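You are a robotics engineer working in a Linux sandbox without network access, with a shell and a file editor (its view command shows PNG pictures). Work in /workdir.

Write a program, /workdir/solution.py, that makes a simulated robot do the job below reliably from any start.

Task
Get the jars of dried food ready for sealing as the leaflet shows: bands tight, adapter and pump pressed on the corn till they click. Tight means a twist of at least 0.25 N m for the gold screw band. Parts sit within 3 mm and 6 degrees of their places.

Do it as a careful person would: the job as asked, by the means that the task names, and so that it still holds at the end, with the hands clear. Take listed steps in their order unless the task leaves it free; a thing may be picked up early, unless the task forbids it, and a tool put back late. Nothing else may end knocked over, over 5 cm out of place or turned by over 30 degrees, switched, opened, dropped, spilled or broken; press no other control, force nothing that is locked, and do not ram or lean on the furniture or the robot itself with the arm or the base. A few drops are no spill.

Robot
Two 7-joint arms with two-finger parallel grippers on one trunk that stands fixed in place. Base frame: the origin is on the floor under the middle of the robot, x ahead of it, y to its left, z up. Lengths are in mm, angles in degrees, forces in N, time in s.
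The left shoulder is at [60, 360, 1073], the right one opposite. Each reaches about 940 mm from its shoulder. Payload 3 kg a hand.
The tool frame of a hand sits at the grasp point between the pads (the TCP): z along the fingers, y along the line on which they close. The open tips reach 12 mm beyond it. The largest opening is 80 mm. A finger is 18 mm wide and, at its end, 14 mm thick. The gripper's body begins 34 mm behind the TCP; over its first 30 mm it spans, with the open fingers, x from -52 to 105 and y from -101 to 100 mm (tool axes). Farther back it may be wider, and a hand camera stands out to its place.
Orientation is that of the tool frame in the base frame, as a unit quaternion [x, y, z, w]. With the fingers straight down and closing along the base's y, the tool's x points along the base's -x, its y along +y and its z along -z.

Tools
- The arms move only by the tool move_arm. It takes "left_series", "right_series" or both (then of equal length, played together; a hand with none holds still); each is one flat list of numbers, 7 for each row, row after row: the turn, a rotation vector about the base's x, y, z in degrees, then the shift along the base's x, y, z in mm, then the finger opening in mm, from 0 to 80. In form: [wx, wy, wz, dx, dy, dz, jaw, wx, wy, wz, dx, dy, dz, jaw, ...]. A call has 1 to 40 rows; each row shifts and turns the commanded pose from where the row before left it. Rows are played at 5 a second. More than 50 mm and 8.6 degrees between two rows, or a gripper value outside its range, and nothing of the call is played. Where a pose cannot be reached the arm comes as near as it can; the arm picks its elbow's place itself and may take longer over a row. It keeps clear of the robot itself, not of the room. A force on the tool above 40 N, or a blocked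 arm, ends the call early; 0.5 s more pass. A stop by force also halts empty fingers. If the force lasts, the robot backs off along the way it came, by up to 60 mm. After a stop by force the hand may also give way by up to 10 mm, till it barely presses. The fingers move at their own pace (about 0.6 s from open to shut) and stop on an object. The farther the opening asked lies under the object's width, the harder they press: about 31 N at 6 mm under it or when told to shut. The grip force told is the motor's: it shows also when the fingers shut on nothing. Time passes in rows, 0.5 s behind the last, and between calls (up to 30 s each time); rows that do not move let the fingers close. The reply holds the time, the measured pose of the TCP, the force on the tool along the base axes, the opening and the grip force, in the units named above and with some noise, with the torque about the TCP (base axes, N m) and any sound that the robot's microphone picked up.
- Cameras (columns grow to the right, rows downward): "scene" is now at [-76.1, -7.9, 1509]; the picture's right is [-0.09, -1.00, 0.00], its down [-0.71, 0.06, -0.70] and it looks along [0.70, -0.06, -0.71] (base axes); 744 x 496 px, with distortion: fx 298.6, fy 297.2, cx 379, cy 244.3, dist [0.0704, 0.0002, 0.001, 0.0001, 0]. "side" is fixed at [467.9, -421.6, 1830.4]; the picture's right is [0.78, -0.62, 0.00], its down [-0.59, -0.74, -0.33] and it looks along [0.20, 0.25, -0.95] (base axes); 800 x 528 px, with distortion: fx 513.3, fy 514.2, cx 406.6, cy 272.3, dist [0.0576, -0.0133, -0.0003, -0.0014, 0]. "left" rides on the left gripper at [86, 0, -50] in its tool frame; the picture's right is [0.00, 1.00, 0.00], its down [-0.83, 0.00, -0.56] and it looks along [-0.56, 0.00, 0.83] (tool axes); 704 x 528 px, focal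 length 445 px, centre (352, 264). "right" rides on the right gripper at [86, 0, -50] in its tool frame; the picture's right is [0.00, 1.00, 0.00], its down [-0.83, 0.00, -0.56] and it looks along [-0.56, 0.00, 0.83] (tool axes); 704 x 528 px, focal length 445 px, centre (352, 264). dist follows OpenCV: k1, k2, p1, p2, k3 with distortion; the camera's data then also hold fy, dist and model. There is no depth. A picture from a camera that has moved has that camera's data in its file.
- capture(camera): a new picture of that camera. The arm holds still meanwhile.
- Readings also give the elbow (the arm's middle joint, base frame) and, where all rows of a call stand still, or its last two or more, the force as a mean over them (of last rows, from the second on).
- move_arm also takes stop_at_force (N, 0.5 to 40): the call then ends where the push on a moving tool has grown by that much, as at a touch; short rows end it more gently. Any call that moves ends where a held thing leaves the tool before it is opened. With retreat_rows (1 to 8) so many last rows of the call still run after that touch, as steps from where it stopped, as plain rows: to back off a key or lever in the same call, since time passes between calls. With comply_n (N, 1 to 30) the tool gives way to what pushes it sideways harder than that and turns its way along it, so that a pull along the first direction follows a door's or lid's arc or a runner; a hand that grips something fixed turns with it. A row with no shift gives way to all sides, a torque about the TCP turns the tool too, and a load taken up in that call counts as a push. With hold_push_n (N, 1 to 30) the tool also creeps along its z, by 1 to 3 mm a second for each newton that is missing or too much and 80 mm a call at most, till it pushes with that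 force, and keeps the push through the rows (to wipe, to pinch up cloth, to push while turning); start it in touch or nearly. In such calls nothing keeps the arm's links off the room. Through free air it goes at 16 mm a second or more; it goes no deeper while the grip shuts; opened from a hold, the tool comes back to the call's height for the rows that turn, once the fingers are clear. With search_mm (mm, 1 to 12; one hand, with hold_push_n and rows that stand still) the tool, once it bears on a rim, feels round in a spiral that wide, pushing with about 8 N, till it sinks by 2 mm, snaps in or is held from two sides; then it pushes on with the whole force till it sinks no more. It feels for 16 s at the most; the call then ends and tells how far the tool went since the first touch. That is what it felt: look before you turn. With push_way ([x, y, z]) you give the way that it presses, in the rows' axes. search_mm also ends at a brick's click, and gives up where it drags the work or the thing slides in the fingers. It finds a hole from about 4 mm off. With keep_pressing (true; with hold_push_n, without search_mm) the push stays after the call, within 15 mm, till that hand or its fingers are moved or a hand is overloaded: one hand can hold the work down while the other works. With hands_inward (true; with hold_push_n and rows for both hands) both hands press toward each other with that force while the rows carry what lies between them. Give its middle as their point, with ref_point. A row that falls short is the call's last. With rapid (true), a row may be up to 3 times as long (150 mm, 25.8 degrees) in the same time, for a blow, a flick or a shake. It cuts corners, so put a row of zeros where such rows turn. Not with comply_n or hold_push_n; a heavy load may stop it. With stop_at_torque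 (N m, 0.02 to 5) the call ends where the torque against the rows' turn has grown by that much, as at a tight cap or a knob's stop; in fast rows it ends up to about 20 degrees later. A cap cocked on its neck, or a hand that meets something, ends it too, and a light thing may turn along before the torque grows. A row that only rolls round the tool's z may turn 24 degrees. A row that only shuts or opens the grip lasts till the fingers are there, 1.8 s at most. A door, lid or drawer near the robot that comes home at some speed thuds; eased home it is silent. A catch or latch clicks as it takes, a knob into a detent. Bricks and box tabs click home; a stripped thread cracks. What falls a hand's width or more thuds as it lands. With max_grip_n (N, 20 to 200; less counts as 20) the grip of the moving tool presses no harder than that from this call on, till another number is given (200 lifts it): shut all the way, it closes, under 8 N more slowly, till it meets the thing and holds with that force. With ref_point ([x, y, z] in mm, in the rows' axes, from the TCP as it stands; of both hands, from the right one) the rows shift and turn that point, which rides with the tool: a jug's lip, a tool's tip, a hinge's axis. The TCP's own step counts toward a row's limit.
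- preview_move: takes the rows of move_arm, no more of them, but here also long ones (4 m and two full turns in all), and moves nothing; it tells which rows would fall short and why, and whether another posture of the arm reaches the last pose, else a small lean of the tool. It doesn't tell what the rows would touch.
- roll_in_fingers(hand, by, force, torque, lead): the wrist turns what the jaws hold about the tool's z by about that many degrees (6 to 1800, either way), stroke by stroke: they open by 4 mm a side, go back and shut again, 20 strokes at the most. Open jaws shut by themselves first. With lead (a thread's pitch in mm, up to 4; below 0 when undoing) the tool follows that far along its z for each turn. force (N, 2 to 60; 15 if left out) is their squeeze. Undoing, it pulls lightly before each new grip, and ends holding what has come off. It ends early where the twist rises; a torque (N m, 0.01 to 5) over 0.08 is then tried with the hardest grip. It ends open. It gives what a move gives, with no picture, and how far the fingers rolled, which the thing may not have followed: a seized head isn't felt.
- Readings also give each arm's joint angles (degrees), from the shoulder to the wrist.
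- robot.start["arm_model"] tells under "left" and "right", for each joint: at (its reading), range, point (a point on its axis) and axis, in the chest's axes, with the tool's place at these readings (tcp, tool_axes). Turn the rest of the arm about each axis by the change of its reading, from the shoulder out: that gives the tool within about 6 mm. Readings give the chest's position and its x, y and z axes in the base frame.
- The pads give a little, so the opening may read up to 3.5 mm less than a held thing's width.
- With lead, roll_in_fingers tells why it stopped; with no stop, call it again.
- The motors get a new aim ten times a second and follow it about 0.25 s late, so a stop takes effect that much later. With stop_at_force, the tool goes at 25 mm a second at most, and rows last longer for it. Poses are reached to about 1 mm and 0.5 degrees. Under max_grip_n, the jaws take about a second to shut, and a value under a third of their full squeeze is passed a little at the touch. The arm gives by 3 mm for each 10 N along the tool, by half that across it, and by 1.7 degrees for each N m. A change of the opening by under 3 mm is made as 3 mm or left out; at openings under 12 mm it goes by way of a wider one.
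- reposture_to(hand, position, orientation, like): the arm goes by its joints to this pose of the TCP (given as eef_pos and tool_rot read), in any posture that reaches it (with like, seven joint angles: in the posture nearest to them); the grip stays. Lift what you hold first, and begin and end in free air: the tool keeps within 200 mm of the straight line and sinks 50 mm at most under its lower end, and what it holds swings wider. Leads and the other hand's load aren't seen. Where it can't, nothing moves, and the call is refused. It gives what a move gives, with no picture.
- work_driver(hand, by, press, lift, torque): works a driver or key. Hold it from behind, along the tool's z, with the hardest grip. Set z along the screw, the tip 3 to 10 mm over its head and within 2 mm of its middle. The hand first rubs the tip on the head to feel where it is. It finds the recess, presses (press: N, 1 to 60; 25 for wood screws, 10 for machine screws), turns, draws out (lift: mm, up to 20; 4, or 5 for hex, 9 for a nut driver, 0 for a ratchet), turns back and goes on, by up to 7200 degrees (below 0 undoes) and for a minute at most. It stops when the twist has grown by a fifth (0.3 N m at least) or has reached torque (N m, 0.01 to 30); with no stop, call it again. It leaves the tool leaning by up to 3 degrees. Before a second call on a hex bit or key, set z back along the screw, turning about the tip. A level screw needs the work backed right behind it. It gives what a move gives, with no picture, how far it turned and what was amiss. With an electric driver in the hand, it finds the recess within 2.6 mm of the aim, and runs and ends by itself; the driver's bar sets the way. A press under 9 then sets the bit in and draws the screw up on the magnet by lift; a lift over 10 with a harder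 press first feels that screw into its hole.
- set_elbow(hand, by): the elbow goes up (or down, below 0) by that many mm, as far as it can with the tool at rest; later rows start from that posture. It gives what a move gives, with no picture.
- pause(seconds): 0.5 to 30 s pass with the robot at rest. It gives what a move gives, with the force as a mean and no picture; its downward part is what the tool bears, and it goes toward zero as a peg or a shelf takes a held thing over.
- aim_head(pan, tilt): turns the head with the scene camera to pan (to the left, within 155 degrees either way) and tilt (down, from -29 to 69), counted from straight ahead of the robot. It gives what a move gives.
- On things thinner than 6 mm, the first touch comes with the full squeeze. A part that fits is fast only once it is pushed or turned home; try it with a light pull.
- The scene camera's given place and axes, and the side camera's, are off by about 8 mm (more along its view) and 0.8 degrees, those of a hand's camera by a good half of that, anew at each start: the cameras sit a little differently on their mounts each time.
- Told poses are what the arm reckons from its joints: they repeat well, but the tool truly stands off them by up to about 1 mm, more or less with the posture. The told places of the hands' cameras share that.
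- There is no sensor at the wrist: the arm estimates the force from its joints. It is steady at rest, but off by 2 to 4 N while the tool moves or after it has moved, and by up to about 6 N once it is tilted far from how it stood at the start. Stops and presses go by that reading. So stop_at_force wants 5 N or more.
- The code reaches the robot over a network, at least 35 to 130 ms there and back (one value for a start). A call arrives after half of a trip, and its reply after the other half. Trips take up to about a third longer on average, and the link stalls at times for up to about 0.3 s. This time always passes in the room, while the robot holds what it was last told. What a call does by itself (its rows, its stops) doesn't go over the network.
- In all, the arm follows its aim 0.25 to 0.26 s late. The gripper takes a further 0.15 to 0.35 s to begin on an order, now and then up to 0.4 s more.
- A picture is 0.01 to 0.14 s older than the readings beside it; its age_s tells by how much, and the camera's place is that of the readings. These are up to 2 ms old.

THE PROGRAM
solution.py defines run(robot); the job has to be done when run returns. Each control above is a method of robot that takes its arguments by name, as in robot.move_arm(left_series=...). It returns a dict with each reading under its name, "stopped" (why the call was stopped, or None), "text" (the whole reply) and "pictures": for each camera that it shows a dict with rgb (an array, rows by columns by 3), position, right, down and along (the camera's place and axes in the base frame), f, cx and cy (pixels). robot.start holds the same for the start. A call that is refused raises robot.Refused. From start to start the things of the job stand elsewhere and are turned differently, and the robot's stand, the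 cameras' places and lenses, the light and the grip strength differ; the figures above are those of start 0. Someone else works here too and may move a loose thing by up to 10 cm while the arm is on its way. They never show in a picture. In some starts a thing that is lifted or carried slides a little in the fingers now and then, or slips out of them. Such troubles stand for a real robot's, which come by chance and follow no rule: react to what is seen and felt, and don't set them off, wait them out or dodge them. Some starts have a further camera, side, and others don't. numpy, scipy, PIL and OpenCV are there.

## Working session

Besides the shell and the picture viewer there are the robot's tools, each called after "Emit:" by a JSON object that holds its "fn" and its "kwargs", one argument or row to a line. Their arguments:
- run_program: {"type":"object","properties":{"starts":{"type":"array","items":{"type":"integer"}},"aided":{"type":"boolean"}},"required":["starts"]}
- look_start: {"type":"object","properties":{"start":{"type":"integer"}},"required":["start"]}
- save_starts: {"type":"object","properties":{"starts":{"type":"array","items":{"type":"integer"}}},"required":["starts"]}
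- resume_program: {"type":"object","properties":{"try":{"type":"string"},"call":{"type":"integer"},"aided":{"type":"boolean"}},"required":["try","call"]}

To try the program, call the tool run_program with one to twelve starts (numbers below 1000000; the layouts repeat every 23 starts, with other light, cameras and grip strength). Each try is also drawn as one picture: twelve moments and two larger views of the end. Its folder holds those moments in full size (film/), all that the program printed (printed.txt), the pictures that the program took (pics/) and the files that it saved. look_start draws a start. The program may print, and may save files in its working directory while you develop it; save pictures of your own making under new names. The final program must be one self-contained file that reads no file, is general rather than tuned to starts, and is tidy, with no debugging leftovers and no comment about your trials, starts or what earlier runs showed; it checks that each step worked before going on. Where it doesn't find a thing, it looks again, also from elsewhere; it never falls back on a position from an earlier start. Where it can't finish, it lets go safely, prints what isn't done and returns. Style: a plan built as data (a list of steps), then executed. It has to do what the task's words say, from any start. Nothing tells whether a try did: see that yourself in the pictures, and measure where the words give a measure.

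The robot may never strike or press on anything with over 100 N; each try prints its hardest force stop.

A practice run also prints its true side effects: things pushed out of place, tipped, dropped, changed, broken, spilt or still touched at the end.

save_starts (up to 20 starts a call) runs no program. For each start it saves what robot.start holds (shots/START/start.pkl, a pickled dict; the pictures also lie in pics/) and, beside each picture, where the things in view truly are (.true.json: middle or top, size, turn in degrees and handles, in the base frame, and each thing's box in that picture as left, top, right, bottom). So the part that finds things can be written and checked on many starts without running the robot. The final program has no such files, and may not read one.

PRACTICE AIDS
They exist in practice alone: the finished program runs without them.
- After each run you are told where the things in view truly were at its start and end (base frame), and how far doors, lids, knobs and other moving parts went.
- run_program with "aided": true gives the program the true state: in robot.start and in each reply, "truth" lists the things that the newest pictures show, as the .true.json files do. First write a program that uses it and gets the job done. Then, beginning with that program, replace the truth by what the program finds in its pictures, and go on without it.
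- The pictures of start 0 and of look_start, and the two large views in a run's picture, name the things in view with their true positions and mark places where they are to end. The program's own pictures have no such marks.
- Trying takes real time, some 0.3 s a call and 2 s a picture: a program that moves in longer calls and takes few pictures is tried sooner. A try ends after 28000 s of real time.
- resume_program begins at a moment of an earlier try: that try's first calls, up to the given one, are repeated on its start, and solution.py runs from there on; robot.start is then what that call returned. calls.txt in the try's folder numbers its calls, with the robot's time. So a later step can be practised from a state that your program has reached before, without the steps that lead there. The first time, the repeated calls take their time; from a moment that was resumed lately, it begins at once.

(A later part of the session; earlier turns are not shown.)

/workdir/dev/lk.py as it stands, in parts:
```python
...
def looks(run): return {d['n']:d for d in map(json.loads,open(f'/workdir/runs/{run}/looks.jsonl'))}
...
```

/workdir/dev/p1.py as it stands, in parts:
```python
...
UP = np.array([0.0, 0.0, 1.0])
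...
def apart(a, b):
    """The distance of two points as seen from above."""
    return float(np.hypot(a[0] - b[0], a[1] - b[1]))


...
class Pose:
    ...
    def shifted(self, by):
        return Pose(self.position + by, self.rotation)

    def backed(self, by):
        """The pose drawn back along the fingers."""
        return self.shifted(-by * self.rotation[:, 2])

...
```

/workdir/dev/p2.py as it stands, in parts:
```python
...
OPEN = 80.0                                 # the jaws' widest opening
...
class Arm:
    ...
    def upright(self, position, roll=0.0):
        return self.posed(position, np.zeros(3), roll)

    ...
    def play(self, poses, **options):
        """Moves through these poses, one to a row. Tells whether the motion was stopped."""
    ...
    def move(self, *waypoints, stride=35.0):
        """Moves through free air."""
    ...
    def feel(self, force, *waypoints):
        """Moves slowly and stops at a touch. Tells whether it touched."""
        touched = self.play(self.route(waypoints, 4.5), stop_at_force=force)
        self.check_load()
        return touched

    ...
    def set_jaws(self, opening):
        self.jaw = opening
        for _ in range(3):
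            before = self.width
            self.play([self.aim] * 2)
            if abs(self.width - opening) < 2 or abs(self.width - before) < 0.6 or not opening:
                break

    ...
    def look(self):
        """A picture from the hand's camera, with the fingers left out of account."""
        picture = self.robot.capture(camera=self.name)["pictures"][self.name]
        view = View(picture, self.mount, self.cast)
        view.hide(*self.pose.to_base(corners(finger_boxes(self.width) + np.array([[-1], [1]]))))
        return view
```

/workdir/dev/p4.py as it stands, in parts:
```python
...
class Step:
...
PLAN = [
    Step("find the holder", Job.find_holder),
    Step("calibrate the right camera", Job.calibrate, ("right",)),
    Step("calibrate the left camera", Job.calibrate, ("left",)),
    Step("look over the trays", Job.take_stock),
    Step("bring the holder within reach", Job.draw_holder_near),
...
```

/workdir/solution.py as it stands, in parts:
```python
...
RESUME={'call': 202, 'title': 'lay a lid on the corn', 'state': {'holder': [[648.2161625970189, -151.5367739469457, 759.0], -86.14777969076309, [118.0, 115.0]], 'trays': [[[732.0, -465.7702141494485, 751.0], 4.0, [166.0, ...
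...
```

```bash
cd /workdir/dev; cat p4.py
```

```text
# ---------------------------------------------------------------------------------------------
# The job
# ---------------------------------------------------------------------------------------------

TWIST = 0.38            # N m: what counts as tight, with room for the error of the reading


class Job:
    """The robot at the table: one method for each kind of step."""

    def __init__(self, robot):
        self.left, self.right = self.arms = Arm(robot, "left"), Arm(robot, "right")
        self.scene = Scene()

    # -- getting about

    def park(self, arm):
        middle = self.scene.holder.middle[1] if self.scene.holder else -70
        home = arm.upright(np.array([530, middle + 440 * arm.side, TABLE + 300]))
        if np.linalg.norm(arm.pose.position - home.position) > 30:
            arm.travel(home, self.scene.ceiling())
        if abs(arm.joints[2]) > 30 and not arm.load:
            arm.raise_elbow()

    def go(self, arm, goal):
        """Takes an arm to a pose, with the other one out of its way."""
        self.park(self.left if arm is self.right else self.right)
        if abs(arm.joints[2]) > 45 and not arm.load:
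            self.park(arm)
        arm.travel(goal, self.scene.ceiling())

    def look_at(self, arm, target, distance):
        self.go(arm, arm.viewpoint(target, distance))
        return arm.look()

    # -- getting to know the table

    def find_holder(self):
        for x, y in ((720, -60), (650, -220), (650, 120), (850, -60)):
            holder, match = find_holder(self.look_at(self.right, np.array([x, y, TABLE]), 400))
            if match > 0.45:
                self.scene.set_holder(holder)
                return
        raise Trouble("the holder is not to be seen")

    def calibrate(self, name):
        """Finds out how a hand's camera sits, by rolling the hand over a ring."""
        arm = getattr(self, name)
        rings = [ring_of(self.scene.holder, food).at(18.5) for food in FOODS]
        ring = min(rings, key=lambda top: apart(top, arm.shoulder))
        stations = [(ring, 110, roll) for roll in (-120, 0, 120)]
        stations += [(np.mean(rings, axis=0), 200, roll) for roll in (120, 0, -120)]
        views = []
        for station in stations:
            self.go(arm, arm.pointing(*station))
            views.append(arm.look())
        arm.cast = colour_cast([view.picture for view in views])
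        mount, holder, count, error = calibrate(views, self.scene.holder)
        if count < 8 or error > 0.8:
            raise Trouble("the rings do not fit together")
        arm.mount = mount
        self.scene.set_holder(holder)

    def survey(self, arm, thorough):
        """Looks over an arm's half of the table for its tray and the loose parts."""
        scene = self.scene
        middle = scene.holder.middle[1]

        def spot(x, y):
            return np.array([x, middle + arm.side * y, TABLE])

        ahead = bearing(spot(730, 290) - arm.shoulder)
        poses = [watching(spot(730, 290), 400, attitude(ahead + yaw * arm.side, -10))
                 for yaw in (95, 0, -95)]
        spots = [(610, 290)] + thorough * [(600, 100), (820, 100), (820, 360), (600, 400)]
        views = []
        for pose in poses + [arm.viewpoint(spot(x, y), 380) for x, y in spots]:
            self.go(arm, pose)
            views.append(arm.look())
        for view in views:
            view.hide(*(thing.skin() for thing in scene.placed()))

        def half(step, z):
            across = middle + 320 * arm.side + np.arange(-340, 340, step)
            return grid(np.arange(400, 1060, step), across, z)

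        def on_this_side(thing):
            return (thing.middle[1] - middle) * arm.side > 0

        if not any(map(on_this_side, scene.trays)):
            tray, match = find_tray(views, half(2, TABLE + TRAY_RIM))
            if match < 0.45:
                raise Trouble(f"the {arm.name} tray is not to be seen")
            scene.trays.append(tray)
        found = find_parts(views, (*HOLDS, "stand"), scene.floor(half(5, 0).reshape(-1, 3)))
        scene.loose = [thing for thing in scene.loose if not on_this_side(thing)]
        scene.loose += [thing for thing in found
                        if on_this_side(thing) and not any(map(thing.overlaps, scene.placed()))]

    def locate_holder(self, arm):
        """Measures the holder's pose anew."""
        scene = self.scene
        middle = scene.holder.middle
        for x, y in ((0, 0), (-70, 60), (40, -60)):
            view = self.look_at(arm, middle + [x, y * arm.side, 0], 380)
            guess = find_holder(view)[0]
            seats = {food: sight(view, scene.seat(food).over(ring_of(guess, food).foot))
                     for food in FOODS}
            seats = {food: seat for food, seat in seats.items() if seat}
            if len(seats) > 2:
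                scene.set_holder(holder_under(seats))
                return
        raise Trouble("the holder is not to be seen")

    def take_stock(self):
        """Looks for the loose parts with the hands that are free; harder if some are missing."""
        for thorough in (False, True):
            for arm in self.arms:
                if not arm.load:
                    self.survey(arm, thorough)
            known = self.scene.loose + self.scene.placed() + [a.load for a in self.arms if a.load]
            missing = PARTS - Counter(thing.kind for thing in known)
            if not missing:
                return
        print("Not to be seen: " + ", ".join(missing.elements()))

    def recover(self):
        """After a trouble: finds out where everything is now."""
        if len(self.scene.trays) == 2:
            self.locate_holder(self.left if self.right.load else self.right)
            self.take_stock()

    def draw_holder_near(self):
        """Pinches the walls of the two nearest rings together and slides the holder, if need be."""
        arm, scene = self.right, self.scene
        shift = plan_pull(scene, *self.arms)
        if np.linalg.norm(shift) < 12:
            return

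        def pinch(first, second):
            return arm.across((first.at(16) + second.at(16)) / 2, second.foot - first.foot)

        rings = sorted((ring_of(scene.holder, food) for food in FOODS), key=lambda r: r.foot[0])[:2]
        arm.jaw = 64
        self.go(arm, pinch(*rings).backed(1.5 * HOVER))
        view = arm.look()
        rings = [sight(view, ring) for ring in rings]
        if not all(rings):
            raise Trouble("the holder is no longer where it was")
        arm.grip(pinch(*rings), 41.5)
        arm.move(arm.aim.shifted(shift), stride=10)
        arm.release(64)
        self.locate_holder(arm)

    # -- fetching

    def take(self, grasp):
        arm, kind = grasp.arm, grasp.thing.kind
        arm.jaw = HOLDS[kind].opening
        self.go(arm, grasp.pose.backed(HOVER))
        thing = sight(arm.look(), grasp.thing)
        if not thing:
            raise Trouble(f"the {kind} is no longer where it was")
        load = grasp.pose.holding(grasp.thing)
        pose = pose_for(load, thing, grasp.pose.rotation)
        arm.grip(pose, HOLDS[kind].width)
        arm.load = load
        self.scene.loose = [other for other in self.scene.loose if other is not grasp.thing]

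    def fetch(self, place):
        """Gets a part for this place into a hand that can set it there. Returns that hand's plan."""
        scene = self.scene
        if not any(arm.load for arm in self.arms):
            things = [thing for thing in scene.loose if thing.kind == place.kind]
            if not things:
                raise Trouble(f"no {place.kind} is to be seen")
            grasp = plan_grasp(scene, self.arms, things, [place])
            if grasp.cost > 250:
                grasp = plan_grasp(scene, self.arms, [self.relay(things, place)], [place])
            self.take(grasp)
        plan = cheapest(Site(scene, place).approach(arm, arm.load) for arm in self.arms if arm.load)
        if not plan.arm:
            raise Trouble(f"the {place.kind} cannot be set down as it is held")
        return plan

    def relay(self, things, place):
        """Moves a part that lies awkwardly to a free spot from which it is easy to take."""
        scene = self.scene
        spots = sorted(((plan_grasp(scene, self.arms, [spot], [place]).cost, spot)
                        for spot in free_spots(scene, things[0])), key=lambda entry: entry[0])
        spots = [spot for cost, spot in spots if cost < spots[0][0] + 25]
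        grasp = plan_grasp(scene, self.arms, things, spots) if spots else NO_GRASP
        if not grasp.arm:
            raise Trouble(f"the {place.kind} is out of reach")
        self.take(grasp)
        return self.set_aside(grasp.arm, spots)

    def set_aside(self, arm, spots):
        plan = cheapest(Site(self.scene, spot).approach(arm, arm.load) for spot in spots)
        self.go(arm, plan.pose.shifted(15 * UP))
        arm.feel(6, plan.pose.shifted(-2 * UP))
        arm.release(HOLDS[plan.thing.kind].opening)
        self.scene.loose.append(plan.thing)
        return plan.thing

    def bring(self, kind, food):
        """Brings a part to just over its seat. Returns the arm and the tool's pose at the end."""
        hold = HOLDS[kind]
        plan = self.fetch(self.scene.place(kind, food))
        arm, (beside, over) = plan.arm, hold.peek
        self.go(arm, plan.pose.shifted(over * UP - beside * at_height(plan.pose.rotation[:, 0], 0)))
        view = arm.look()
        arm.find_load(view)
        self.find_seat(view, food)
        pose = pose_for(arm.load, self.scene.place(kind, food), plan.pose.rotation)
        arm.move(pose.shifted(over * UP), pose.shifted((hold.entry + 6) * UP), stride=25)
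        return arm, pose

    def leave(self, arm, food, opening):
        self.scene.stacks[food].append(self.scene.place(arm.load.kind, food))
        arm.release(opening)

    # -- looking at a stack

    def handier_arm(self, food):
        """The right arm, unless the left one is at the stack and can work on it upright."""
        top = self.scene.place("lid", food).at(HOVER + 25)
        at_ease = self.left.slack(self.left.upright(top)) > 10
        return self.left if at_ease and apart(self.left.pose.position, top) < 60 else self.right

    def look_down(self, arm, food):
        top = self.scene.place("lid", food).foot
        if np.linalg.norm(arm.pose.to_tool(top) - HOVER * UP) > 35 or arm.jaw < 30:
            arm.jaw = OPEN
            self.go(arm, arm.pointing(top, HOVER + 10, 0))
        return arm.look()

    def find_seat(self, view, food):
        """Measures where a stack stands. Returns its top part as the picture shows it."""
        seat = sight(view, self.scene.seat(food))
        if not seat:
            raise Trouble(f"the {self.scene.seat(food).kind} is not where it should be")
        self.scene.set_stack(food, seat.middle)
        return seat

    def is_on(self, kind, food):
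        """Whether an earlier attempt has left this part on the stack."""
        stack = self.scene.stacks[food]
        if stack[-1].kind == kind and not sight(self.look_down(self.right, food), stack[-1], 13):
            stack.pop()
        return stack[-1].kind == kind

    # -- the leaflet's steps

    def lower(self, kind, food):
        arm, pose = self.bring(kind, food)
        arm.feel(7, pose.shifted(-3 * UP))
        if arm.pose.position[2] > pose.position[2] + 9:
            raise Trouble(f"the {kind} does not go down to its seat")
        if kind == "lid":       # its thin edge may cling to a pad: the jar's rim strips it off
            arm.set_jaws(arm.width + 6)
            arm.feel(12, pose.shifted(-6 * UP))
        self.leave(arm, food, OPEN)
        return arm

    def stand_jar(self, food):
        arm = self.right if self.is_on(food, food) else self.lower(food, food)
        self.find_seat(self.look_down(arm, food), food)

    def lay_absorber(self, food):
        """The fingers do not fit into a jar beside an absorber. So they let go of it at the rim,
        and then draw it to the middle under their tips."""
        if not self.is_on("absorber", food):
            arm, pose = self.bring("absorber", food)
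            tips = pose.to_base(corners(finger_boxes(arm.width)))[..., 2].min()
            arm.feel(7, pose.shifted((self.scene.seat(food).at(99)[2] - tips) * UP))
            self.leave(arm, food, arm.width + 4.5)
        arm = self.handier_arm(food)
        for _ in range(5):
            view = self.look_down(arm, food)
            jar = self.find_seat(view, food)
            absorber = sight(view, self.scene.place("absorber", food), 13)
            if not absorber:
                raise Trouble("the absorber is not to be seen in the jar")
            way = at_height(jar.foot - absorber.foot, 0)
            if np.linalg.norm(way) < 1.2:
                return
            touch = arm.upright(absorber.at(28) + 0.3 * way)
            arm.set_jaws(0)
            arm.move(touch.backed(20))
            arm.feel(5, touch.backed(-3))
            if arm.pose.position[2] < touch.position[2] + 5:
                goal = arm.aim.shifted(way + 0.5 * unit(way))
                arm.push(4, [arm.aim] * 2 + arm.path(arm.aim, goal, 1.5))
            arm.move(arm.aim.backed(40))
        raise Trouble("the absorber does not stay in the middle")

    def lay_lid(self, food):
        """A lid that lies off the middle is squeezed into line with the jar's neck."""
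        arm = self.right if self.is_on("lid", food) else self.lower("lid", food)
        place = self.scene.place("lid", food)
        for _ in range(4):
            lid = sight(self.look_down(arm, food), place)
            if not lid:
                raise Trouble("the lid is not to be seen on the jar")
            if apart(lid.foot, place.foot) < 1.8:
                return
            arm = self.handier_arm(food)
            squeeze = arm.across(place.at(8), lid.foot - place.foot)
            self.go(arm, squeeze.backed(20))
            arm.grip(squeeze, HOLDS["lid"].width)
            arm.release(OPEN)
        raise Trouble("the lid does not stay in the middle")

    def screw_band(self, food):
        """For the last of the way the band is pressed hard, or the jar would turn in its ring."""
        scene = self.scene
        if not self.is_on("band", food):
            arm, pose = self.bring("band", food)
            arm.feel(7, pose)
            if arm.pose.position[2] > pose.position[2] + 2 * THREAD:
                arm.push(10, search_mm=3)
            if arm.pose.position[2] > pose.position[2] + 2 * THREAD:
                raise Trouble("the band does not go over the lid")
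            self.leave(arm, food, OPEN)
            scene.seat(food).foot[2] += THREAD
        self.twist(food, 8, 240)
        scene.stacks[food][-1] = scene.place("band", food)
        if not any(self.twist(food, force, 100) for force in (23, 26, 30)):
            raise Trouble("the band does not get tight")
        arm = self.right
        top = arm.upright(scene.seat(food).at(29))
        arm.set_jaws(56)
        arm.feel(5, top.backed(-3))
        proud = arm.pose.position[2] - top.position[2]
        arm.move(top.backed(HOVER))
        if proud > THREAD / 2:
            self.twist(food, 8, -100)
            raise Trouble("the band jammed before it was home")

    def twist(self, food, force, angle):
        """Presses a band down and turns it clockwise. Tells whether it got tight."""
        arm, band = self.right, self.scene.seat(food)
        seen = sight(self.look_down(arm, food), band)
        if not seen or apart(seen.foot, band.foot) > 4:
            raise Trouble("the band is not where it should be")
        start = arm.upright(band.at(13), angle - 120 * np.sign(angle))
        arm.jaw = OPEN
        arm.move(start.backed(HOVER))
        arm.grip(start, HOLDS["band"].width)
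        strokes = [start.turned(-share * angle * UP, start.position)
                   for share in np.linspace(-0.2, 1, 25).clip(0)]
        tight = "torque" in arm.push(force, strokes, stop_at_torque=TWIST)
        arm.release(OPEN)
        return tight

    def press_on(self, kind, food):
        if self.scene.seat(food).kind == kind:
            return
        arm, pose = self.bring(kind, food)
        arm.heard = ""
        arm.feel(7, pose)
        if arm.pose.position[2] > pose.position[2] + HOLDS[kind].entry - 3:
            arm.push(12, search_mm=4)
        for force in (16, 23, 30):
            if "snap" not in arm.heard:
                arm.push(force)
        if "snap" not in arm.heard:
            raise Trouble(f"the {kind} did not click")
        self.leave(arm, food, HOLDS[kind].opening)

    def stand_back(self):
        """Sets down what a hand still holds, and takes both hands clear."""
        for arm in self.arms:
            if arm.load:
                self.set_aside(arm, free_spots(self.scene, arm.pose.carrying(arm.load)))
            self.park(arm)


@dataclass(frozen=True)
class Step:
    title: str
    action: object
    arguments: tuple = ()


ATTEMPTS = 3
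PLAN = [
    Step("find the holder", Job.find_holder),
    Step("calibrate the right camera", Job.calibrate, ("right",)),
    Step("calibrate the left camera", Job.calibrate, ("left",)),
    Step("look over the trays", Job.take_stock),
    Step("bring the holder within reach", Job.draw_holder_near),
    *[Step(f"stand the {food} in the holder", Job.stand_jar, (food,)) for food in FOODS],
    *[Step(f"lay an absorber on the {food}", Job.lay_absorber, (food,)) for food in FOODS],
    *[Step(f"lay a lid on the {food}", Job.lay_lid, (food,)) for food in FOODS],
    *[Step(f"screw a band on the {food}", Job.screw_band, (food,))
      for food in FOODS if food != "corn"],
    Step("press the adapter on the corn", Job.press_on, ("adapter", "corn")),
    Step("press the pump into the adapter", Job.press_on, ("pump", "corn")),
    Step("take the hands clear", Job.stand_back),
]


def attempt(job, step, refused):
    """Carries out a step, several times if need be. Tells whether it worked."""
    for number in range(ATTEMPTS):
        try:
            if number:
                job.recover()
            step.action(job, *step.arguments)
            return True
        except (Trouble, refused) as trouble:
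            print(f"{step.title}: {trouble}")
    return False


def run(robot):
    job = Job(robot)
    for number, step in enumerate(PLAN):
        if not attempt(job, step, robot.Refused):
            print(f"Not done: {step.title}, and the {len(PLAN) - number - 1} steps after it.")
            return
```

```bash
cd /workdir/dev; cat tail.py mk.py ed.py lg.sh lk.py tr.py x3.py; cat ../runs/021_start22/log.txt | cut -c1-220 | head -40
```

```text
# ======== dev only ========
import json, traceback, time
np.set_printoptions(precision=1,suppress=True,linewidth=200)
LOG=None
def log(*a):
    global LOG
    LOG=LOG or open('log.txt','w'); print(*a,file=LOG,flush=True)
KIND={'gold jar lid':'lid','gold screw band':'band','oxygen absorber':'absorber','teal jar adapter':'adapter',**{'jar of dried '+f:f for f in FOODS}}
class Spy:
    def __init__(s,r):
        s.r=r; s.start=dict(r.start); s.Refused=r.Refused; s.n=0; s.truth=[]; s.looks=open('looks.jsonl','w')
        if 'left' not in (s.start.get('pictures') or {}) or 'right' not in s.start['pictures']: s.start['pictures']={k:{'rgb':np.full((9,9,3),99,np.uint8)} for k in ('left','right')}
    def __getattr__(s,n):
        def f(**k):
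            o=getattr(s.r,n)(**k); s.n+=1; s.last=o
            if n=='capture':
                s.truth=o.get('truth') or []; a=getattr(JOB,k['camera'],None); log(f' #{s.n} LOOK {k["camera"]}')
                if a: print(json.dumps(dict(n=s.n,arm=a.name,width=a.width,pose=[a.pose.position.tolist(),a.pose.rotation.tolist()],state=dump(JOB),truth=[{q:t[q] for q in t if q in('name','centre','yaw','size','tilt')} for t in s.truth]),default=lambda x:np.asarray(x).tolist()),file=s.looks,flush=True)
            else:
                h=k.get('hand') or ('left' if 'left_series' in k else 'right'); g=lambda q:np.array(o[h+'_'+q])
                opt={q:v for q,v in k.items() if 'series' not in q and q not in('push_way','position','orientation','like','hand')}
                extra=[l for l in o['text'].splitlines() if 'heard' in l or 'search' in l or 'felt' in l]
                log(f' #{s.n} {o["clock"]:.0f}s {h[0]} {n[:4]}{len(k.get(h+"_series",[]))//7}',*[f'{q}={v}' for q,v in opt.items()],g('eef_pos'),'F',g('contact_force').round().astype(int),'Tz %.2f w %.1f'%(g('wrist_torque')[2],g('gripper_width')),'j3 %d ey %d'%(g('joint angles')[2],g('elbow')[1]),(o['stopped'] or '').replace('stopped in ','').replace(' hand)',')').replace('the force on the tool changed by as much','TOUCH')[:46],*extra)
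            return o
        return f
def T2(t): return t and [t.kind,t.foot.tolist(),t.axis.tolist()]
def S2(s): return s and [s.middle.tolist(),float(s.yaw),list(map(float,s.half))]
def dump(job):
    sc=job.scene
    return dict(holder=S2(sc.holder),trays=[S2(t) for t in sc.trays],loose=[T2(t) for t in sc.loose],stacks={f:[T2(t) for t in s] for f,s in sc.stacks.items()},arms={a.name:dict(mount=a.mount.tolist(),cast=a.cast.tolist(),jaw=float(a.jaw),load=T2(a.load)) for a in job.arms})
def restore(job,d):
    T=lambda t: t and Thing(t[0],np.array(t[1]),np.array(t[2])); S=lambda s: s and Slab(np.array(s[0]),s[1],tuple(s[2])); sc=job.scene
    sc.holder=S(d['holder']); sc.trays=[S(t) for t in d['trays']]; sc.loose=[T(t) for t in d['loose']]
    if 'stacks' in d: sc.stacks={f:[T(t) for t in s] for f,s in d['stacks'].items()}
    elif sc.holder:
        sc.set_holder(sc.holder)
        for f in FOODS: sc.stacks[f]+=[sc.place(k,f) for k in d['done'][f]]
    for a in job.arms:
        e=d['arms'][a.name]; a.mount=np.array(e['mount']); a.cast=np.array(e['cast'],np.float32); a.jaw=e['jaw']; a.load=T(e['load'])
def err(t):
    c=[np.array(q['centre']) for q in SPY.truth if KIND.get(q['name'],'pump' if 'pump' in q['name'] else '')==t.kind]
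    if not c: return ''
    e=min((t.middle-q for q in c),key=np.linalg.norm)
    return f'err {e}' if np.linalg.norm(e)<25 else ''
def show(t): return t and f'{t.kind} {t.middle} tilt {np.linalg.norm(swing(UP,t.axis)):.1f}@{bearing(t.axis):.0f} e{t.edges:.2f} c{t.colour:.2f} {err(t)}'
def hook(owner,name,after):
    f=owner[name] if isinstance(owner,dict) else getattr(owner,name)
    def g(*a,**k):
        o=f(*a,**k); after(o,*a,**k); return o
    owner.__setitem__(name,g) if isinstance(owner,dict) else setattr(owner,name,g)
G=globals()
hook(Job,'survey',lambda o,j,a,t: log('   survey',a.name,t,' '.join(f'{t.kind[:4]}{t.edges:.1f}'+(f'{t.middle}@{bearing(t.axis):.0f}' if t.kind=='pump' else '') for t in j.scene.loose if (t.middle[1]-j.scene.holder.middle[1])*a.side>0)))
hook(Trouble,'__init__',lambda o,s,m: log('   !! TROUBLE',m))
hook(G,'sight',lambda o,v,t,*a,**k: log('   sight',show(o) or f'NONE {t.kind} {t.middle}',o and f'moved {o.middle-t.middle}'))
hook(G,'plan_pull',lambda o,*a: log('   pull',o))
hook(G,'find_holder',lambda o,*a: log('   holder',o[0].middle,o[0].yaw,round(o[1],2)))
hook(G,'holder_under',lambda o,r: log('   holder_under',o.middle,round(o.yaw,1),len(r)))
hook(G,'calibrate',lambda o,*a: log('   cal',np.round(o[0],2).tolist(),o[1].middle,round(o[1].yaw,1),o[2],round(o[3],2)))
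hook(G,'plan_grasp',lambda o,s,a,t,p: log('   grasp %.0f'%o.cost,o.arm and (o.arm.name,o.thing.middle,'lean %.0f roll %.0f'%(lean_of(o.pose),o.arm.wrist(o.pose)[1]))))
hook(Arm,'find_load',lambda o,a,v: log('   load',a.load.at(HOLDS[a.load.kind].grips[0][0]),'pitch %.1f'%np.degrees(np.arctan2(a.load.axis[0],-a.load.axis[2])),show(a.pose.carrying(a.load))))
_attempt=attempt
def attempt(job,step,refused):
    global JOB
    JOB=job
    if RESUME and step is PLAN[0]: restore(job,RESUME['state'])
    log(f'== {step.title} (call {SPY.n})'); print(json.dumps(dict(call=SPY.n,title=step.title,state=dump(job))),file=open('steps.jsonl','a'))
    try: ok=_attempt(job,step,refused)
    except Exception: print(traceback.format_exc()[-900:]); return False
    return ok
_run=run
def run(robot):
    global SPY
    SPY=Spy(robot)
    if RESUME: SPY.n=RESUME['call']; del PLAN[:[s.title for s in PLAN].index(RESUME['title'])]
    if STOP: del PLAN[[STOP in s.title for s in PLAN].index(True):]
    _run(SPY)
import sys,json,argparse
a=argparse.ArgumentParser(); a.add_argument('run',nargs='?'); a.add_argument('title',nargs='?'); a.add_argument('--stop'); a.add_argument('--extra'); a.add_argument('--final',action='store_true'); a=a.parse_args()
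D='/workdir/dev/'; s=''.join(open(D+f'p{i}.py').read() for i in (1,2,3,4))
if not a.final:
    r=a.run and [d for d in map(json.loads,open(f'/workdir/runs/{a.run}/steps.jsonl')) if a.title in d['title']][0]
    if r: print('resume at call',r['call'],r['title'])
    s+=open(D+'tail.py').read()+f'\nRESUME={r!r}\nSTOP={a.stop!r}\n'+(open(D+a.extra).read() if a.extra else '')
compile(s,'s','exec'); open('/workdir/solution.py','w').write(s)
def sub(f,a,b,count=1):
    f='/workdir/dev/'+f; p=open(f).read(); assert a in p,(f,a[:60]); open(f,'w').write(p.replace(a,b) if count==0 else p.replace(a,b,count))
def between(f,a,z,b):
    """replaces from a up to (not including) z"""
    f='/workdir/dev/'+f; p=open(f).read(); i=p.index(a); j=p.index(z,i+1) if z else len(p); open(f,'w').write(p[:i]+b+p[j:])
#!/bin/bash
# lg.sh run 'from' 'to' : compact log excerpt
sed -n "/== .*$2/,/== .*${3:-ZZZ}/p" /workdir/runs/$1/log.txt | grep -v LOOK | sed 's/hold_push_n/P/; s/stop_at_torque/T/; s/stop_at_force/S/; s/ j3 .*ey -\?[0-9]*//; s/ tilt 0.0@[-0-9]*//; s/moved.*//; s/  */ /g; s/\[ /[/g; s/array//' | cut -c1-${W:-140}
"""replays the looks of a run offline"""
import json,glob,sys,time,os
exec(''.join(open(f'/workdir/dev/p{i}.py').read() for i in (1,2,3,4)))
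np.set_printoptions(precision=1,suppress=True,linewidth=170)
_t=open('/workdir/dev/tail.py').read(); exec(_t[_t.index('KIND='):_t.index('class Spy')]); exec(_t[_t.index('def T2'):_t.index('def hook')])
class O: pass
SPY=O()
def pic(f):
    d=json.load(open(f[:-4]+'.json')); d={k:(np.array(v) if isinstance(v,list) else v) for k,v in d.items()}; d['rgb']=cv2.imread(f)[:,:,::-1].copy(); return d
def looks(run): return {d['n']:d for d in map(json.loads,open(f'/workdir/runs/{run}/looks.jsonl'))}
import pickle; _r=O(); _r.start=pickle.load(open('/workdir/shots/0/start.pkl','rb')); _r.start['pictures']={k:{'rgb':np.full((9,9,3),99,np.uint8)} for k in ('left','right')}
def look(run,n):
    d=looks(run)[n]; job=Job(_r); restore(job,d['state']); a=getattr(job,d['arm']); a.pose=a.aim=Pose(*map(np.array,d['pose'])); a.width=d['width']
    fs=sorted(glob.glob(f'/workdir/runs/{run}/pics/*t.png'),key=lambda f:int(os.path.basename(f).split('_')[0])); ns=list(looks(run)); p=pic(fs[ns.index(n)-len(ns)]); _r.capture=lambda camera:{'pictures':{camera:p}}
    SPY.truth=d['truth']; return job,a,a.look()
def true(kind,near):
    c=min((np.array(q['centre']) for q in SPY.truth if KIND.get(q['name'],'pump' if 'pump' in q['name'] else '')==kind),key=lambda c:np.linalg.norm(c-near))
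    return Thing(kind,c-SHAPES[kind].height/2*UP)
def draw(v,things=(),im=None,col=(255,0,255)):
    im=v.rgb[:,:,::-1].copy() if im is None else im
    for t in things:
        for p in v.project(outline(v,t)[0] if isinstance(t,Thing) else t.skin()): cv2.circle(im,(int(round(p[0])),int(round(p[1]))),1,col,-1)
    return im
def tile(ims,cols,sc=1,out='/workdir/dev/a.png'):
    ims=[cv2.resize(i,None,fx=sc,fy=sc,interpolation=cv2.INTER_AREA if sc<1 else cv2.INTER_CUBIC) for i in ims]
    while len(ims)%cols: ims.append(ims[0]*0)
    cv2.imwrite(out,np.vstack([np.hstack(ims[i:i+cols]) for i in range(0,len(ims),cols)]))
import json,sys,numpy as np
run=sys.argv[1]; L=[json.loads(l) for l in open(f'/workdir/runs/{run}/looks.jsonl')]; S=[json.loads(l) for l in open(f'/workdir/runs/{run}/steps.jsonl')]; last={}
for d in L:
    for j in d['truth']:
        if 'dried' in j['name']:
            for a in d['truth']:
                e=np.array(a['centre'])-j['centre']
                if 'absorber' in a['name'] and np.hypot(*e[:2])<20 and e[2]<40:
                    o=(*e[:2].astype(int).tolist(),int((a['yaw']-j['yaw'])%360)); k=j['name'][13:]
                    if k not in last or np.abs(np.subtract(o,last[k])[:2]).sum()>1: print(d['n'],k,o,'|',[s['title'] for s in S if s['call']<d['n']][-1][4:].replace(' on the','')); last[k]=o
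def exp(job):
    arm=job.right; arm.jaw=0; p=arm.aim.shifted(-2*UP)
    arm.set_jaws(arm.width+6); arm.look(); log([q['centre'] for q in SPY.truth if 'lid' in q['name']]); arm.feel(12,p.shifted(-6*UP)); arm.release(OPEN); arm.look(); log([q['centre'] for q in SPY.truth if 'lid' in q['name']])
PLAN[:]=[Step(RESUME['title'],exp)]
== lay a lid on the corn (call 202)
 #203 406s r move2 [586.4 -97.1 866.8] F [-2  0  2] Tz -0.06 w 71.4 j3 12 ey -294 
 #204 LOOK right
[[621.0, -374.0, 758.0], [589.0, -99.0, 859.0], [724.0, -366.0, 758.0], [701.0, -90.0, 857.0]]
 #205 408s r move2 stop_at_force=12 [586.9 -96.4 863. ] F [-1  1 10] Tz -0.08 w 71.4 j3 12 ey -293 
 #206 410s r move2 [586.3 -96.1 865.3] F [0 0 1] Tz -0.21 w 80.1 j3 12 ey -292 
 #207 412s r move4 [585.2 -98.3 924.1] F [-1  2 -1] Tz -0.20 w 80.1 j3 14 ey -303 
 #208 LOOK right
[[621.0, -374.0, 758.0], [591.0, -102.0, 919.0], [724.0, -366.0, 758.0], [701.0, -90.0, 857.0]]
```

```bash
cd /workdir; ls runs/021_start22/pics | tail; ls runs/021_start22; tail -30 runs/021_start22/calls.txt | cut -c1-200; bash dev/lg.sh 020_start22 'lid on the corn' 'lid on the carrots' | head -40
```

```text
248_right.json
248_right.png
252_right.json
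252_right.png
calls.txt
film
film.png
log.txt
looks.jsonl
pics
printed.txt
solution.py
steps.jsonl
188 363.9 s capture
189 368.7 s move_arm
190 371.9 s move_arm
191 372.1 s capture
192 373.2 s move_arm
193 375.2 s move_arm
194 377.2 s move_arm
195 381.2 s move_arm
196 381.4 s capture
197 382.9 s move_arm
198 384.3 s move_arm
199 386.2 s move_arm
200 387.2 s move_arm
201 388.2 s move_arm
202 388.3 s capture
203 392.6 s move_arm
204 392.7 s capture
205 393.8 s move_arm
206 395.9 s move_arm
207 397.6 s move_arm
208 401.9 s move_arm
209 402.0 s capture
210 403.6 s move_arm
211 405.1 s move_arm
212 406.5 s move_arm
213 406.7 s capture
214 407.8 s move_arm
215 410.5 s move_arm
216 412.0 s move_arm
217 412.1 s capture
== lay a lid on the corn (call 202)
 grasp 33 ('right', ([629.2, -474.8, 757.9]), 'lean 0 roll 6')
 #203 393s r move15 [628.8 -475.1 830.1] F [-1 1 2] Tz -0.16 w 79.5 
 sight lid [629.1 -473.5 757.9] e0.88 c1.00 err [1.1 -0.5 -0.1] 
 #205 394s r move2 [629.2 -473. 789.1] F [-1 0 1] Tz -0.08 w 79.5 
 #206 396s r move7 S=8 [629.1 -473.6 765. ] F [1 1 3] Tz -0.15 w 79.5 
 #207 398s r move2 [629.1 -473.7 765.3] F [1 -1 2] Tz -0.16 w 65.4 
 #208 402s r move17 [591.4 -91.7 929.2] F [-1 -3 2] Tz 0.01 w 65.4 
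 load [-0.2 -0.3 6.9] pitch -1.0 lid [591.8 -91.7 922.3] tilt 1.0@66 e0.63 c0.96 err [0.8 0.3 0.3]
 sight corn [586.7 -97.1 808. ] e0.94 c0.06 err [0.7 -0.1 -0. ] 
 #210 404s r move4 [586.4 -97.4 874.1] F [0 -1 2] Tz -0.06 w 65.4 
 #211 405s r move4 S=7 [586.3 -97.1 866.9] F [-2 0 2] Tz -0.05 w 65.4 row 4 (right): TOUCH as was asked; the command
 #212 406s r move2 [586.3 -97.1 866.9] F [-2 0 2] Tz -0.06 w 79.5 
 #213 407s r move1 [585.8 -98.2 890.3] F [0 -1 0] Tz -0.24 w 79.5 
 #214 408s r move2 [586. -97.9 931.7] F [1 0 0] Tz -0.29 w 79.5 
 sight lid [585.6 -101. 857.2] e0.65 c0.12 
 #216 412s r move11 [586.6 -97.9 883.8] F [-1 -3 2] Tz -0.06 w 79.5 
 #217 413s r move6 S=8 [587.1 -97.7 866. ] F [-1 -2 7] Tz 0.08 w 79.5 
 #218 415s r move2 [587. -97.9 865.2] F [0 -2 6] Tz 0.05 w 65.4 
 #219 417s r move2 [586.7 -97.1 864.9] F [0 -1 5] Tz 0.02 w 79.5 
 #220 418s r move1 [586. -97.8 887.1] F [0 -2 0] Tz -0.13 w 79.5 
 #221 419s r move2 [587.9 -97. 931.1] F [1 1 0] Tz -0.11 w 79.5 
 sight lid [581.6 -99. 857.2] e0.77 c0.15 
 #223 423s r move18 [588.4 -97. 884.7] F [0 -2 2] Tz -0.29 w 79.5 
 #224 425s r move6 S=8 [586.6 -96.7 865.5] F [-2 1 8] Tz -0.10 w 79.5 
 #225 431s r move2 [586. -96.6 864.2] F [-3 1 5] Tz -0.11 w 65.1 
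 #226 432s r move2 [585.9 -96.4 864.1] F [-2 0 4] Tz -0.14 w 79.8 
 #227 433s r move1 [585.6 -97.1 887.5] F [0 -2 1] Tz -0.35 w 80.1 
 #228 434s r move2 [584.8 -96.6 928.8] F [-1 -1 -1] Tz -0.12 w 80.1 
 sight NONE lid [586.7 -97.1 857.2] None
 !! TROUBLE the lid is not to be seen on the jar
 #230 436s r move7 [652.8 -160. 1052.1] F [0 0 1] Tz -0.17 w 80.1 
 holder [648. -152. 759.] 274 0.45
 sight lid [701.7 -90.6 857.2] e0.85 c0.77 err [0.7 -0.6 0.2] 
 sight NONE lid [586.8 -98.8 857.2] None
 sight carrots [709.8 -205.7 808. ] e1.12 c0.21 err [0.8 -0.7 0. ] 
 sight beets [595. -212.4 808. ] e1.13 c0.30 err [0. -0.4 -0. ] 
 holder_under [648.5 -151.7 759. ] -86.3 3
 #232 440s r move8 [602.4 -330.9 1032.2] F [2 2 1] Tz -0.17 w 80.1 
 #234 442s r move9 [822.3 -331. 1032.6] F [0 1 0] Tz -0.04 w 80.1 
```

```bash
cd /workdir; python -c "
import cv2,numpy as np
a=cv2.imread('runs/021_start22/pics/248_right.png');b=cv2.imread('runs/021_start22/pics/252_right.png')
cv2.imwrite('dev/a.png',np.hstack([a,b]))"
```

```text
(no output)
```

View /workdir/dev/a.png

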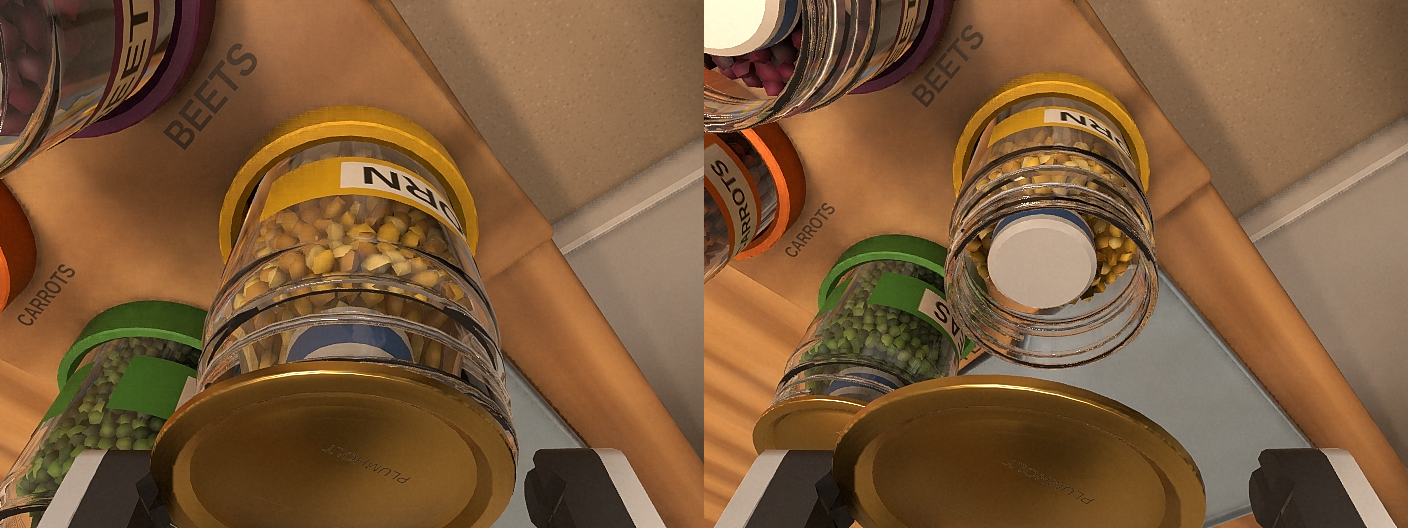

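```bash
cd /workdir/dev; cat > x3.py <<'E'
def exp(job):
    arm=job.right; p=arm.aim; c=p.position.copy(); rng=np.random.default_rng(1)
    def lid():
        arm.look(); return min((np.array(q['centre']) for q in SPY.truth if 'lid' in q['name']),key=lambda q:apart(q,c))
    for force,n in ((20,24),(200,24)):
        out=[]
        for i in range(n):
            g=arm.upright(c+[0,0,rng.uniform(-1,1)],6+i*1.3-15)
            arm.move(g); arm.jaw=0; arm.play([arm.aim]*5,max_grip_n=force); 
            arm.move(g.backed(12),g); w=arm.width; f=SPY.last['right_gripper_force']
            arm.set_jaws(OPEN); arm.move(g.backed(25)); q=lid(); out.append(f'{w:.1f}/{f:.0f}')
            if q[2]>770: print(force,'CLINGS at',i,out); return
            c[:2]=q[:2]+[1,-.5]
        print(force,out)
PLAN[:]=[Step(RESUME['title'],exp)]
E
python mk.py 020_start22 'lid on the corn' --extra x3.py
```

```text
resume at call 202 lay a lid on the corn
```

Emit:
{"fn": "resume_program", "kwargs": {
  "try": "020_start22",
  "call": 206,
  "aided": true
}}

```text
start 22: the program ran to its end; ended at 1004 s after 405 calls; force stops 1, the hardest at 40 N; side effects: none; picture: runs/022_start22/film.png
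truly, at the start (base frame, mm): jar holder middle [821.0, -160.0, 758.0], turned -176.0 degrees; jar of dried corn middle [641.0, 35.0, 793.0], turned -90.0 degrees; oxygen absorber middle [645.0, 223.0, 752.0], turned 82.0 degrees; gold jar lid middle [621.0, -374.0, 758.0], turned -86.0 degrees; jar of dried peas middle [641.0, 135.0, 793.0], turned -90.0 degrees; oxygen absorber middle [700.0, 240.0, 752.0], turned -90.0 degrees; gold jar lid middle [628.0, -473.0, 758.0], turned -86.0 degrees; jar of dried carrots middle [745.0, 35.0, 793.0], turned -90.0 degrees; oxygen absorber middle [759.0, 253.0, 752.0], turned -10.0 degrees; gold jar lid middle [724.0, -366.0, 758.0], turned -86.0 degrees; jar of dried beets middle [745.0, 135.0, 793.0], turned -90.0 degrees; oxygen absorber middle [873.0, 252.0, 752.0], turned 110.0 degrees; gold jar lid middle [732.0, -465.0, 758.0], turned -86.0 degrees; gold screw band middle [636.0, -573.0, 753.0], turned -86.0 degrees; gold screw band middle [740.0, -565.0, 753.0], turned -86.0 degrees; gold screw band middle [860.0, -511.0, 753.0], turned -137.0 degrees
truly, at the end (base frame, mm): jar holder middle [647.0, -148.0, 758.0], turned -176.0 degrees; jar of dried corn middle [586.0, -97.0, 808.0], turned -80.0 degrees; oxygen absorber middle [701.0, -90.0, 835.0], turned 38.0 degrees; gold jar lid middle [621.0, -374.0, 758.0], turned -86.0 degrees; jar of dried peas middle [700.0, -90.0, 808.0], turned -120.0 degrees; oxygen absorber middle [586.0, -98.0, 835.0], turned 0.0 degrees; gold jar lid middle [581.0, -531.0, 751.0], turned -129.0 degrees; jar of dried carrots middle [709.0, -205.0, 808.0], turned -140.0 degrees; oxygen absorber middle [709.0, -206.0, 835.0], turned -150.0 degrees; gold jar lid middle [724.0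, -366.0, 758.0], turned -86.0 degrees; jar of dried beets middle [595.0, -212.0, 808.0], turned -160.0 degrees; oxygen absorber middle [595.0, -212.0, 835.0], turned 110.0 degrees; gold jar lid middle [701.0, -90.0, 857.0], turned -85.0 degrees; gold screw band middle [636.0, -573.0, 753.0], turned -86.0 degrees; gold screw band middle [740.0, -565.0, 753.0], turned -86.0 degrees; gold screw band middle [860.0, -511.0, 753.0], turned -137.0 degrees
lay a lid on the corn: the right arm was stopped: stopped in row 2 (right hand): the force on the tool passed its limit at 40 N (the readings are from after the stop); the commanded pose is now the measured one
Not to be seen: lid
20 ['65.7/19', '0.0/30', '0.0/27', '0.0/23', '0.0/15', '0.0/26', '0.0/29', '0.0/1', '0.0/16', '0.0/23', '0.0/31', '0.0/31', '0.0/28', '0.0/24', '0.0/28', '0.0/31', '0.0/31', '0.0/31', '0.0/28', '0.0/23', '0.0/16', '0.0/23', '0.0/24', '0.0/31']
200 ['0.0/31', '0.0/31', '0.0/30', '0.0/29', '0.0/31', '0.0/31', '0.0/31', '0.0/31', '0.0/31', '0.0/31', '0.0/31', '0.0/31', '0.0/31', '0.0/31', '0.0/29', '0.0/31', '0.0/31', '0.0/31', '0.0/31', '0.0/31', '0.0/31', '0.0/30', '0.0/30', '0.0/32']
```

```bash
cd /workdir; bash dev/lg.sh 022_start22 'lid on the corn' | head -24; python - <<'E'
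import json
for l in list(open('runs/022_start22/looks.jsonl'))[:4]:
    d=json.loads(l); print(d['n'],[q['centre'] for q in d['truth'] if 'lid' in q['name']])
E
ls runs/022_start22/pics | grep png | sort -n | tail -62 | head -12
```

```text
== lay a lid on the corn (call 202)
 #203 397s r move2 [629.5 -473.2 765.2] F [0 -1 2] Tz -0.24 w 79.5 
 #204 399s r move5 max_grip_n=20 [629.3 -473.3 764.8] F [0 -1 2] Tz -0.18 w 66.6 
 #205 400s r move2 [628.5 -473. 765.1] F [0 0 1] Tz 0.04 w 66.3 
 #206 402s r move2 [628.3 -473.1 764.9] F [0 0 0] Tz 0.03 w 80.1 
 #207 403s r move1 [628.9 -473.6 789.3] F [1 0 0] Tz -0.06 w 80.1 
 #209 404s r move1 [628.9 -473.5 765.8] F [-1 1 3] Tz -0.08 w 80.1 
 #210 406s r move5 max_grip_n=20 [628.7 -473.9 765.9] F [-1 1 3] Tz -0.01 w 66.3 
 #211 408s r move2 [629. -473.8 765.9] F [1 -1 3] Tz -0.18 w 66.3 
 #212 409s r move2 [628.9 -473.8 765.9] F [0 -1 2] Tz -0.37 w 80.1 
 #213 410s r move1 [628.7 -473.7 789.9] F [0 0 1] Tz -0.16 w 80.1 
 #215 411s r move1 [629.6 -474.3 764.5] F [-1 0 0] Tz -0.07 w 80.1 
 #216 413s r move5 max_grip_n=20 [629.5 -474.4 764. ] F [-1 0 0] Tz -0.07 w 66.3 
 #217 414s r move2 [628.8 -474.5 764.5] F [-1 1 2] Tz -0.17 w 66.3 
 #218 416s r move2 [628.6 -474.4 763.8] F [-2 1 2] Tz -0.18 w 80.1 
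 #219 416s r move1 [628.9 -474.5 788.1] F [0 -1 0] Tz -0.28 w 80.1 
 #221 417s r move1 [629.5 -475.2 766. ] F [0 0 3] Tz -0.03 w 80.1 
 #222 420s r move5 max_grip_n=20 [629. -475.2 765.8] F [0 -1 2] Tz -0.06 w 66.0 
 #223 421s r move2 [628.8 -475.6 765.9] F [2 0 2] Tz 0.06 w 66.0 
 #224 422s r move2 [628.8 -475.5 766.1] F [1 0 1] Tz 0.00 w 80.1 
 #225 423s r move1 [628.6 -475.6 790.5] F [0 -1 0] Tz -0.26 w 80.1 
 #227 424s r move1 [629.7 -476.4 764.5] F [0 0 1] Tz -0.05 w 80.1 
 #228 427s r move5 max_grip_n=20 [629.4 -476.6 764.3] F [-1 1 1] Tz -0.08 w 66.0 
 #229 428s r move2 [628.7 -476.5 764.6] F [-2 1 1] Tz -0.12 w 66.0 
208 [[621.0, -374.0, 758.0], [628.0, -473.0, 758.0], [724.0, -366.0, 758.0], [701.0, -90.0, 857.0]]
214 [[621.0, -374.0, 758.0], [628.0, -474.0, 758.0], [724.0, -366.0, 758.0], [701.0, -90.0, 857.0]]
220 [[621.0, -374.0, 758.0], [628.0, -475.0, 758.0], [724.0, -366.0, 758.0], [701.0, -90.0, 857.0]]
226 [[621.0, -374.0, 758.0], [628.0, -476.0, 758.0], [724.0, -366.0, 758.0], [701.0, -90.0, 857.0]]
336_left.png
339_left.png
341_left.png
343_left.png
345_left.png
347_left.png
351_right.png
353_right.png
355_right.png
357_right.png
359_right.png
361_right.png
```

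```bash
cd /workdir; grep -n TROUBLE runs/022_start22/log.txt | cut -c1-100; awk '/TROUBLE/{exit} /max_grip/{printf "%s:%s ", $5, $(NF-4)}' runs/022_start22/log.txt | sed 's/max_grip_n=//g'; echo; grep -B9 TROUBLE runs/022_start22/log.txt | cut -c1-130;  python - <<'E'
import json
print([ (d['n'],*[q['centre'] for q in d['truth'] if 'lid' in q['name']][1]) for d in map(json.loads,list(open('runs/022_start22/looks.jsonl'))[:16])])
E
```

```text
65:   !! TROUBLE the right arm was stopped: stopped in row 2 (right hand): the force on the tool pas
20:66.6 20:66.3 20:66.3 20:66.0 20:66.0 20:66.0 20:66.0 20:66.0 20:66.3 20:66.3 20:66.0 
 #257 458s r move1 [ 628.3 -477.9  764.5] F [0 1 1] Tz -0.04 w 80.1 j3 0 ey -409 
 #258 461s r move5 max_grip_n=20 [ 627.8 -478.5  764.2] F [ 1  1 -1] Tz -0.11 w 66.3 j3 0 ey -410 
 #259 462s r move2 [ 628.1 -478.4  763.7] F [-3  2 10] Tz -0.12 w 66.3 j3 0 ey -410 
 #260 463s r move2 [ 627.9 -478.9  763.7] F [ 0 -1  2] Tz -0.18 w 80.1 j3 0 ey -411 
 #261 464s r move1 [ 627.7 -479.   788.3] F [-1 -2  0] Tz -0.12 w 80.1 j3 0 ey -409 
 #262 LOOK right
 #263 465s r move1 [ 628.  -479.5  765.8] F [-1  2  1] Tz -0.18 w 80.1 j3 0 ey -412 
 #264 468s r move5 max_grip_n=20 [ 627.8 -479.8  765.8] F [-1  2  2] Tz -0.17 w 66.0 j3 0 ey -412 
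 #265 469s r move2 [ 628.  -479.8  766.3] F [0 1 2] Tz -0.05 w 66.0 j3 0 ey -412 row 2 (right): the force on the tool passed it
   !! TROUBLE the right arm was stopped: stopped in row 2 (right hand): the force on the tool passed its limit at 40 N (the readin
[(208, 628.0, -473.0, 758.0), (214, 628.0, -474.0, 758.0), (220, 628.0, -475.0, 758.0), (226, 628.0, -476.0, 758.0), (232, 627.0, -477.0, 758.0), (238, 627.0, -477.0, 758.0), (244, 627.0, -477.0, 758.0), (250, 627.0, -478.0, 758.0), (256, 627.0, -478.0, 758.0), (262, 627.0, -479.0, 758.0), (267, 654.0, -161.0, 1045.0), (270, 531.0, -591.0, 1031.0), (272, 531.0, -590.0, 1031.0), (274, 531.0, -590.0, 1031.0), (276, 531.0, -590.0, 1031.0), (279, 749.0, -353.0, 1031.0)]
```

```bash
cd /workdir/dev; cat > x3.py <<'E'
ATTEMPTS=1
def exp(job):
    arm=job.right; arm.jaw=0; p=arm.aim; c=p.position.copy()
    def lid():
        arm.look(); q=min((np.array(q['centre']) for q in SPY.truth if 'lid' in q['name']),key=lambda q:apart(q,c)); print(q,arm.pose.position,arm.force); return q
    arm.set_jaws(arm.width+8); lid()
    for d in (6,10,14,18):
        t=arm.feel(25,p.shifted(-d*UP)); lid()
        if t: break
    arm.set_jaws(OPEN); lid(); arm.move(p.backed(40)); lid()
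PLAN[:]=[Step(RESUME['title'],exp)]
E
python mk.py 020_start22 'lid on the corn' --extra x3.py
```

```text
resume at call 202 lay a lid on the corn
```

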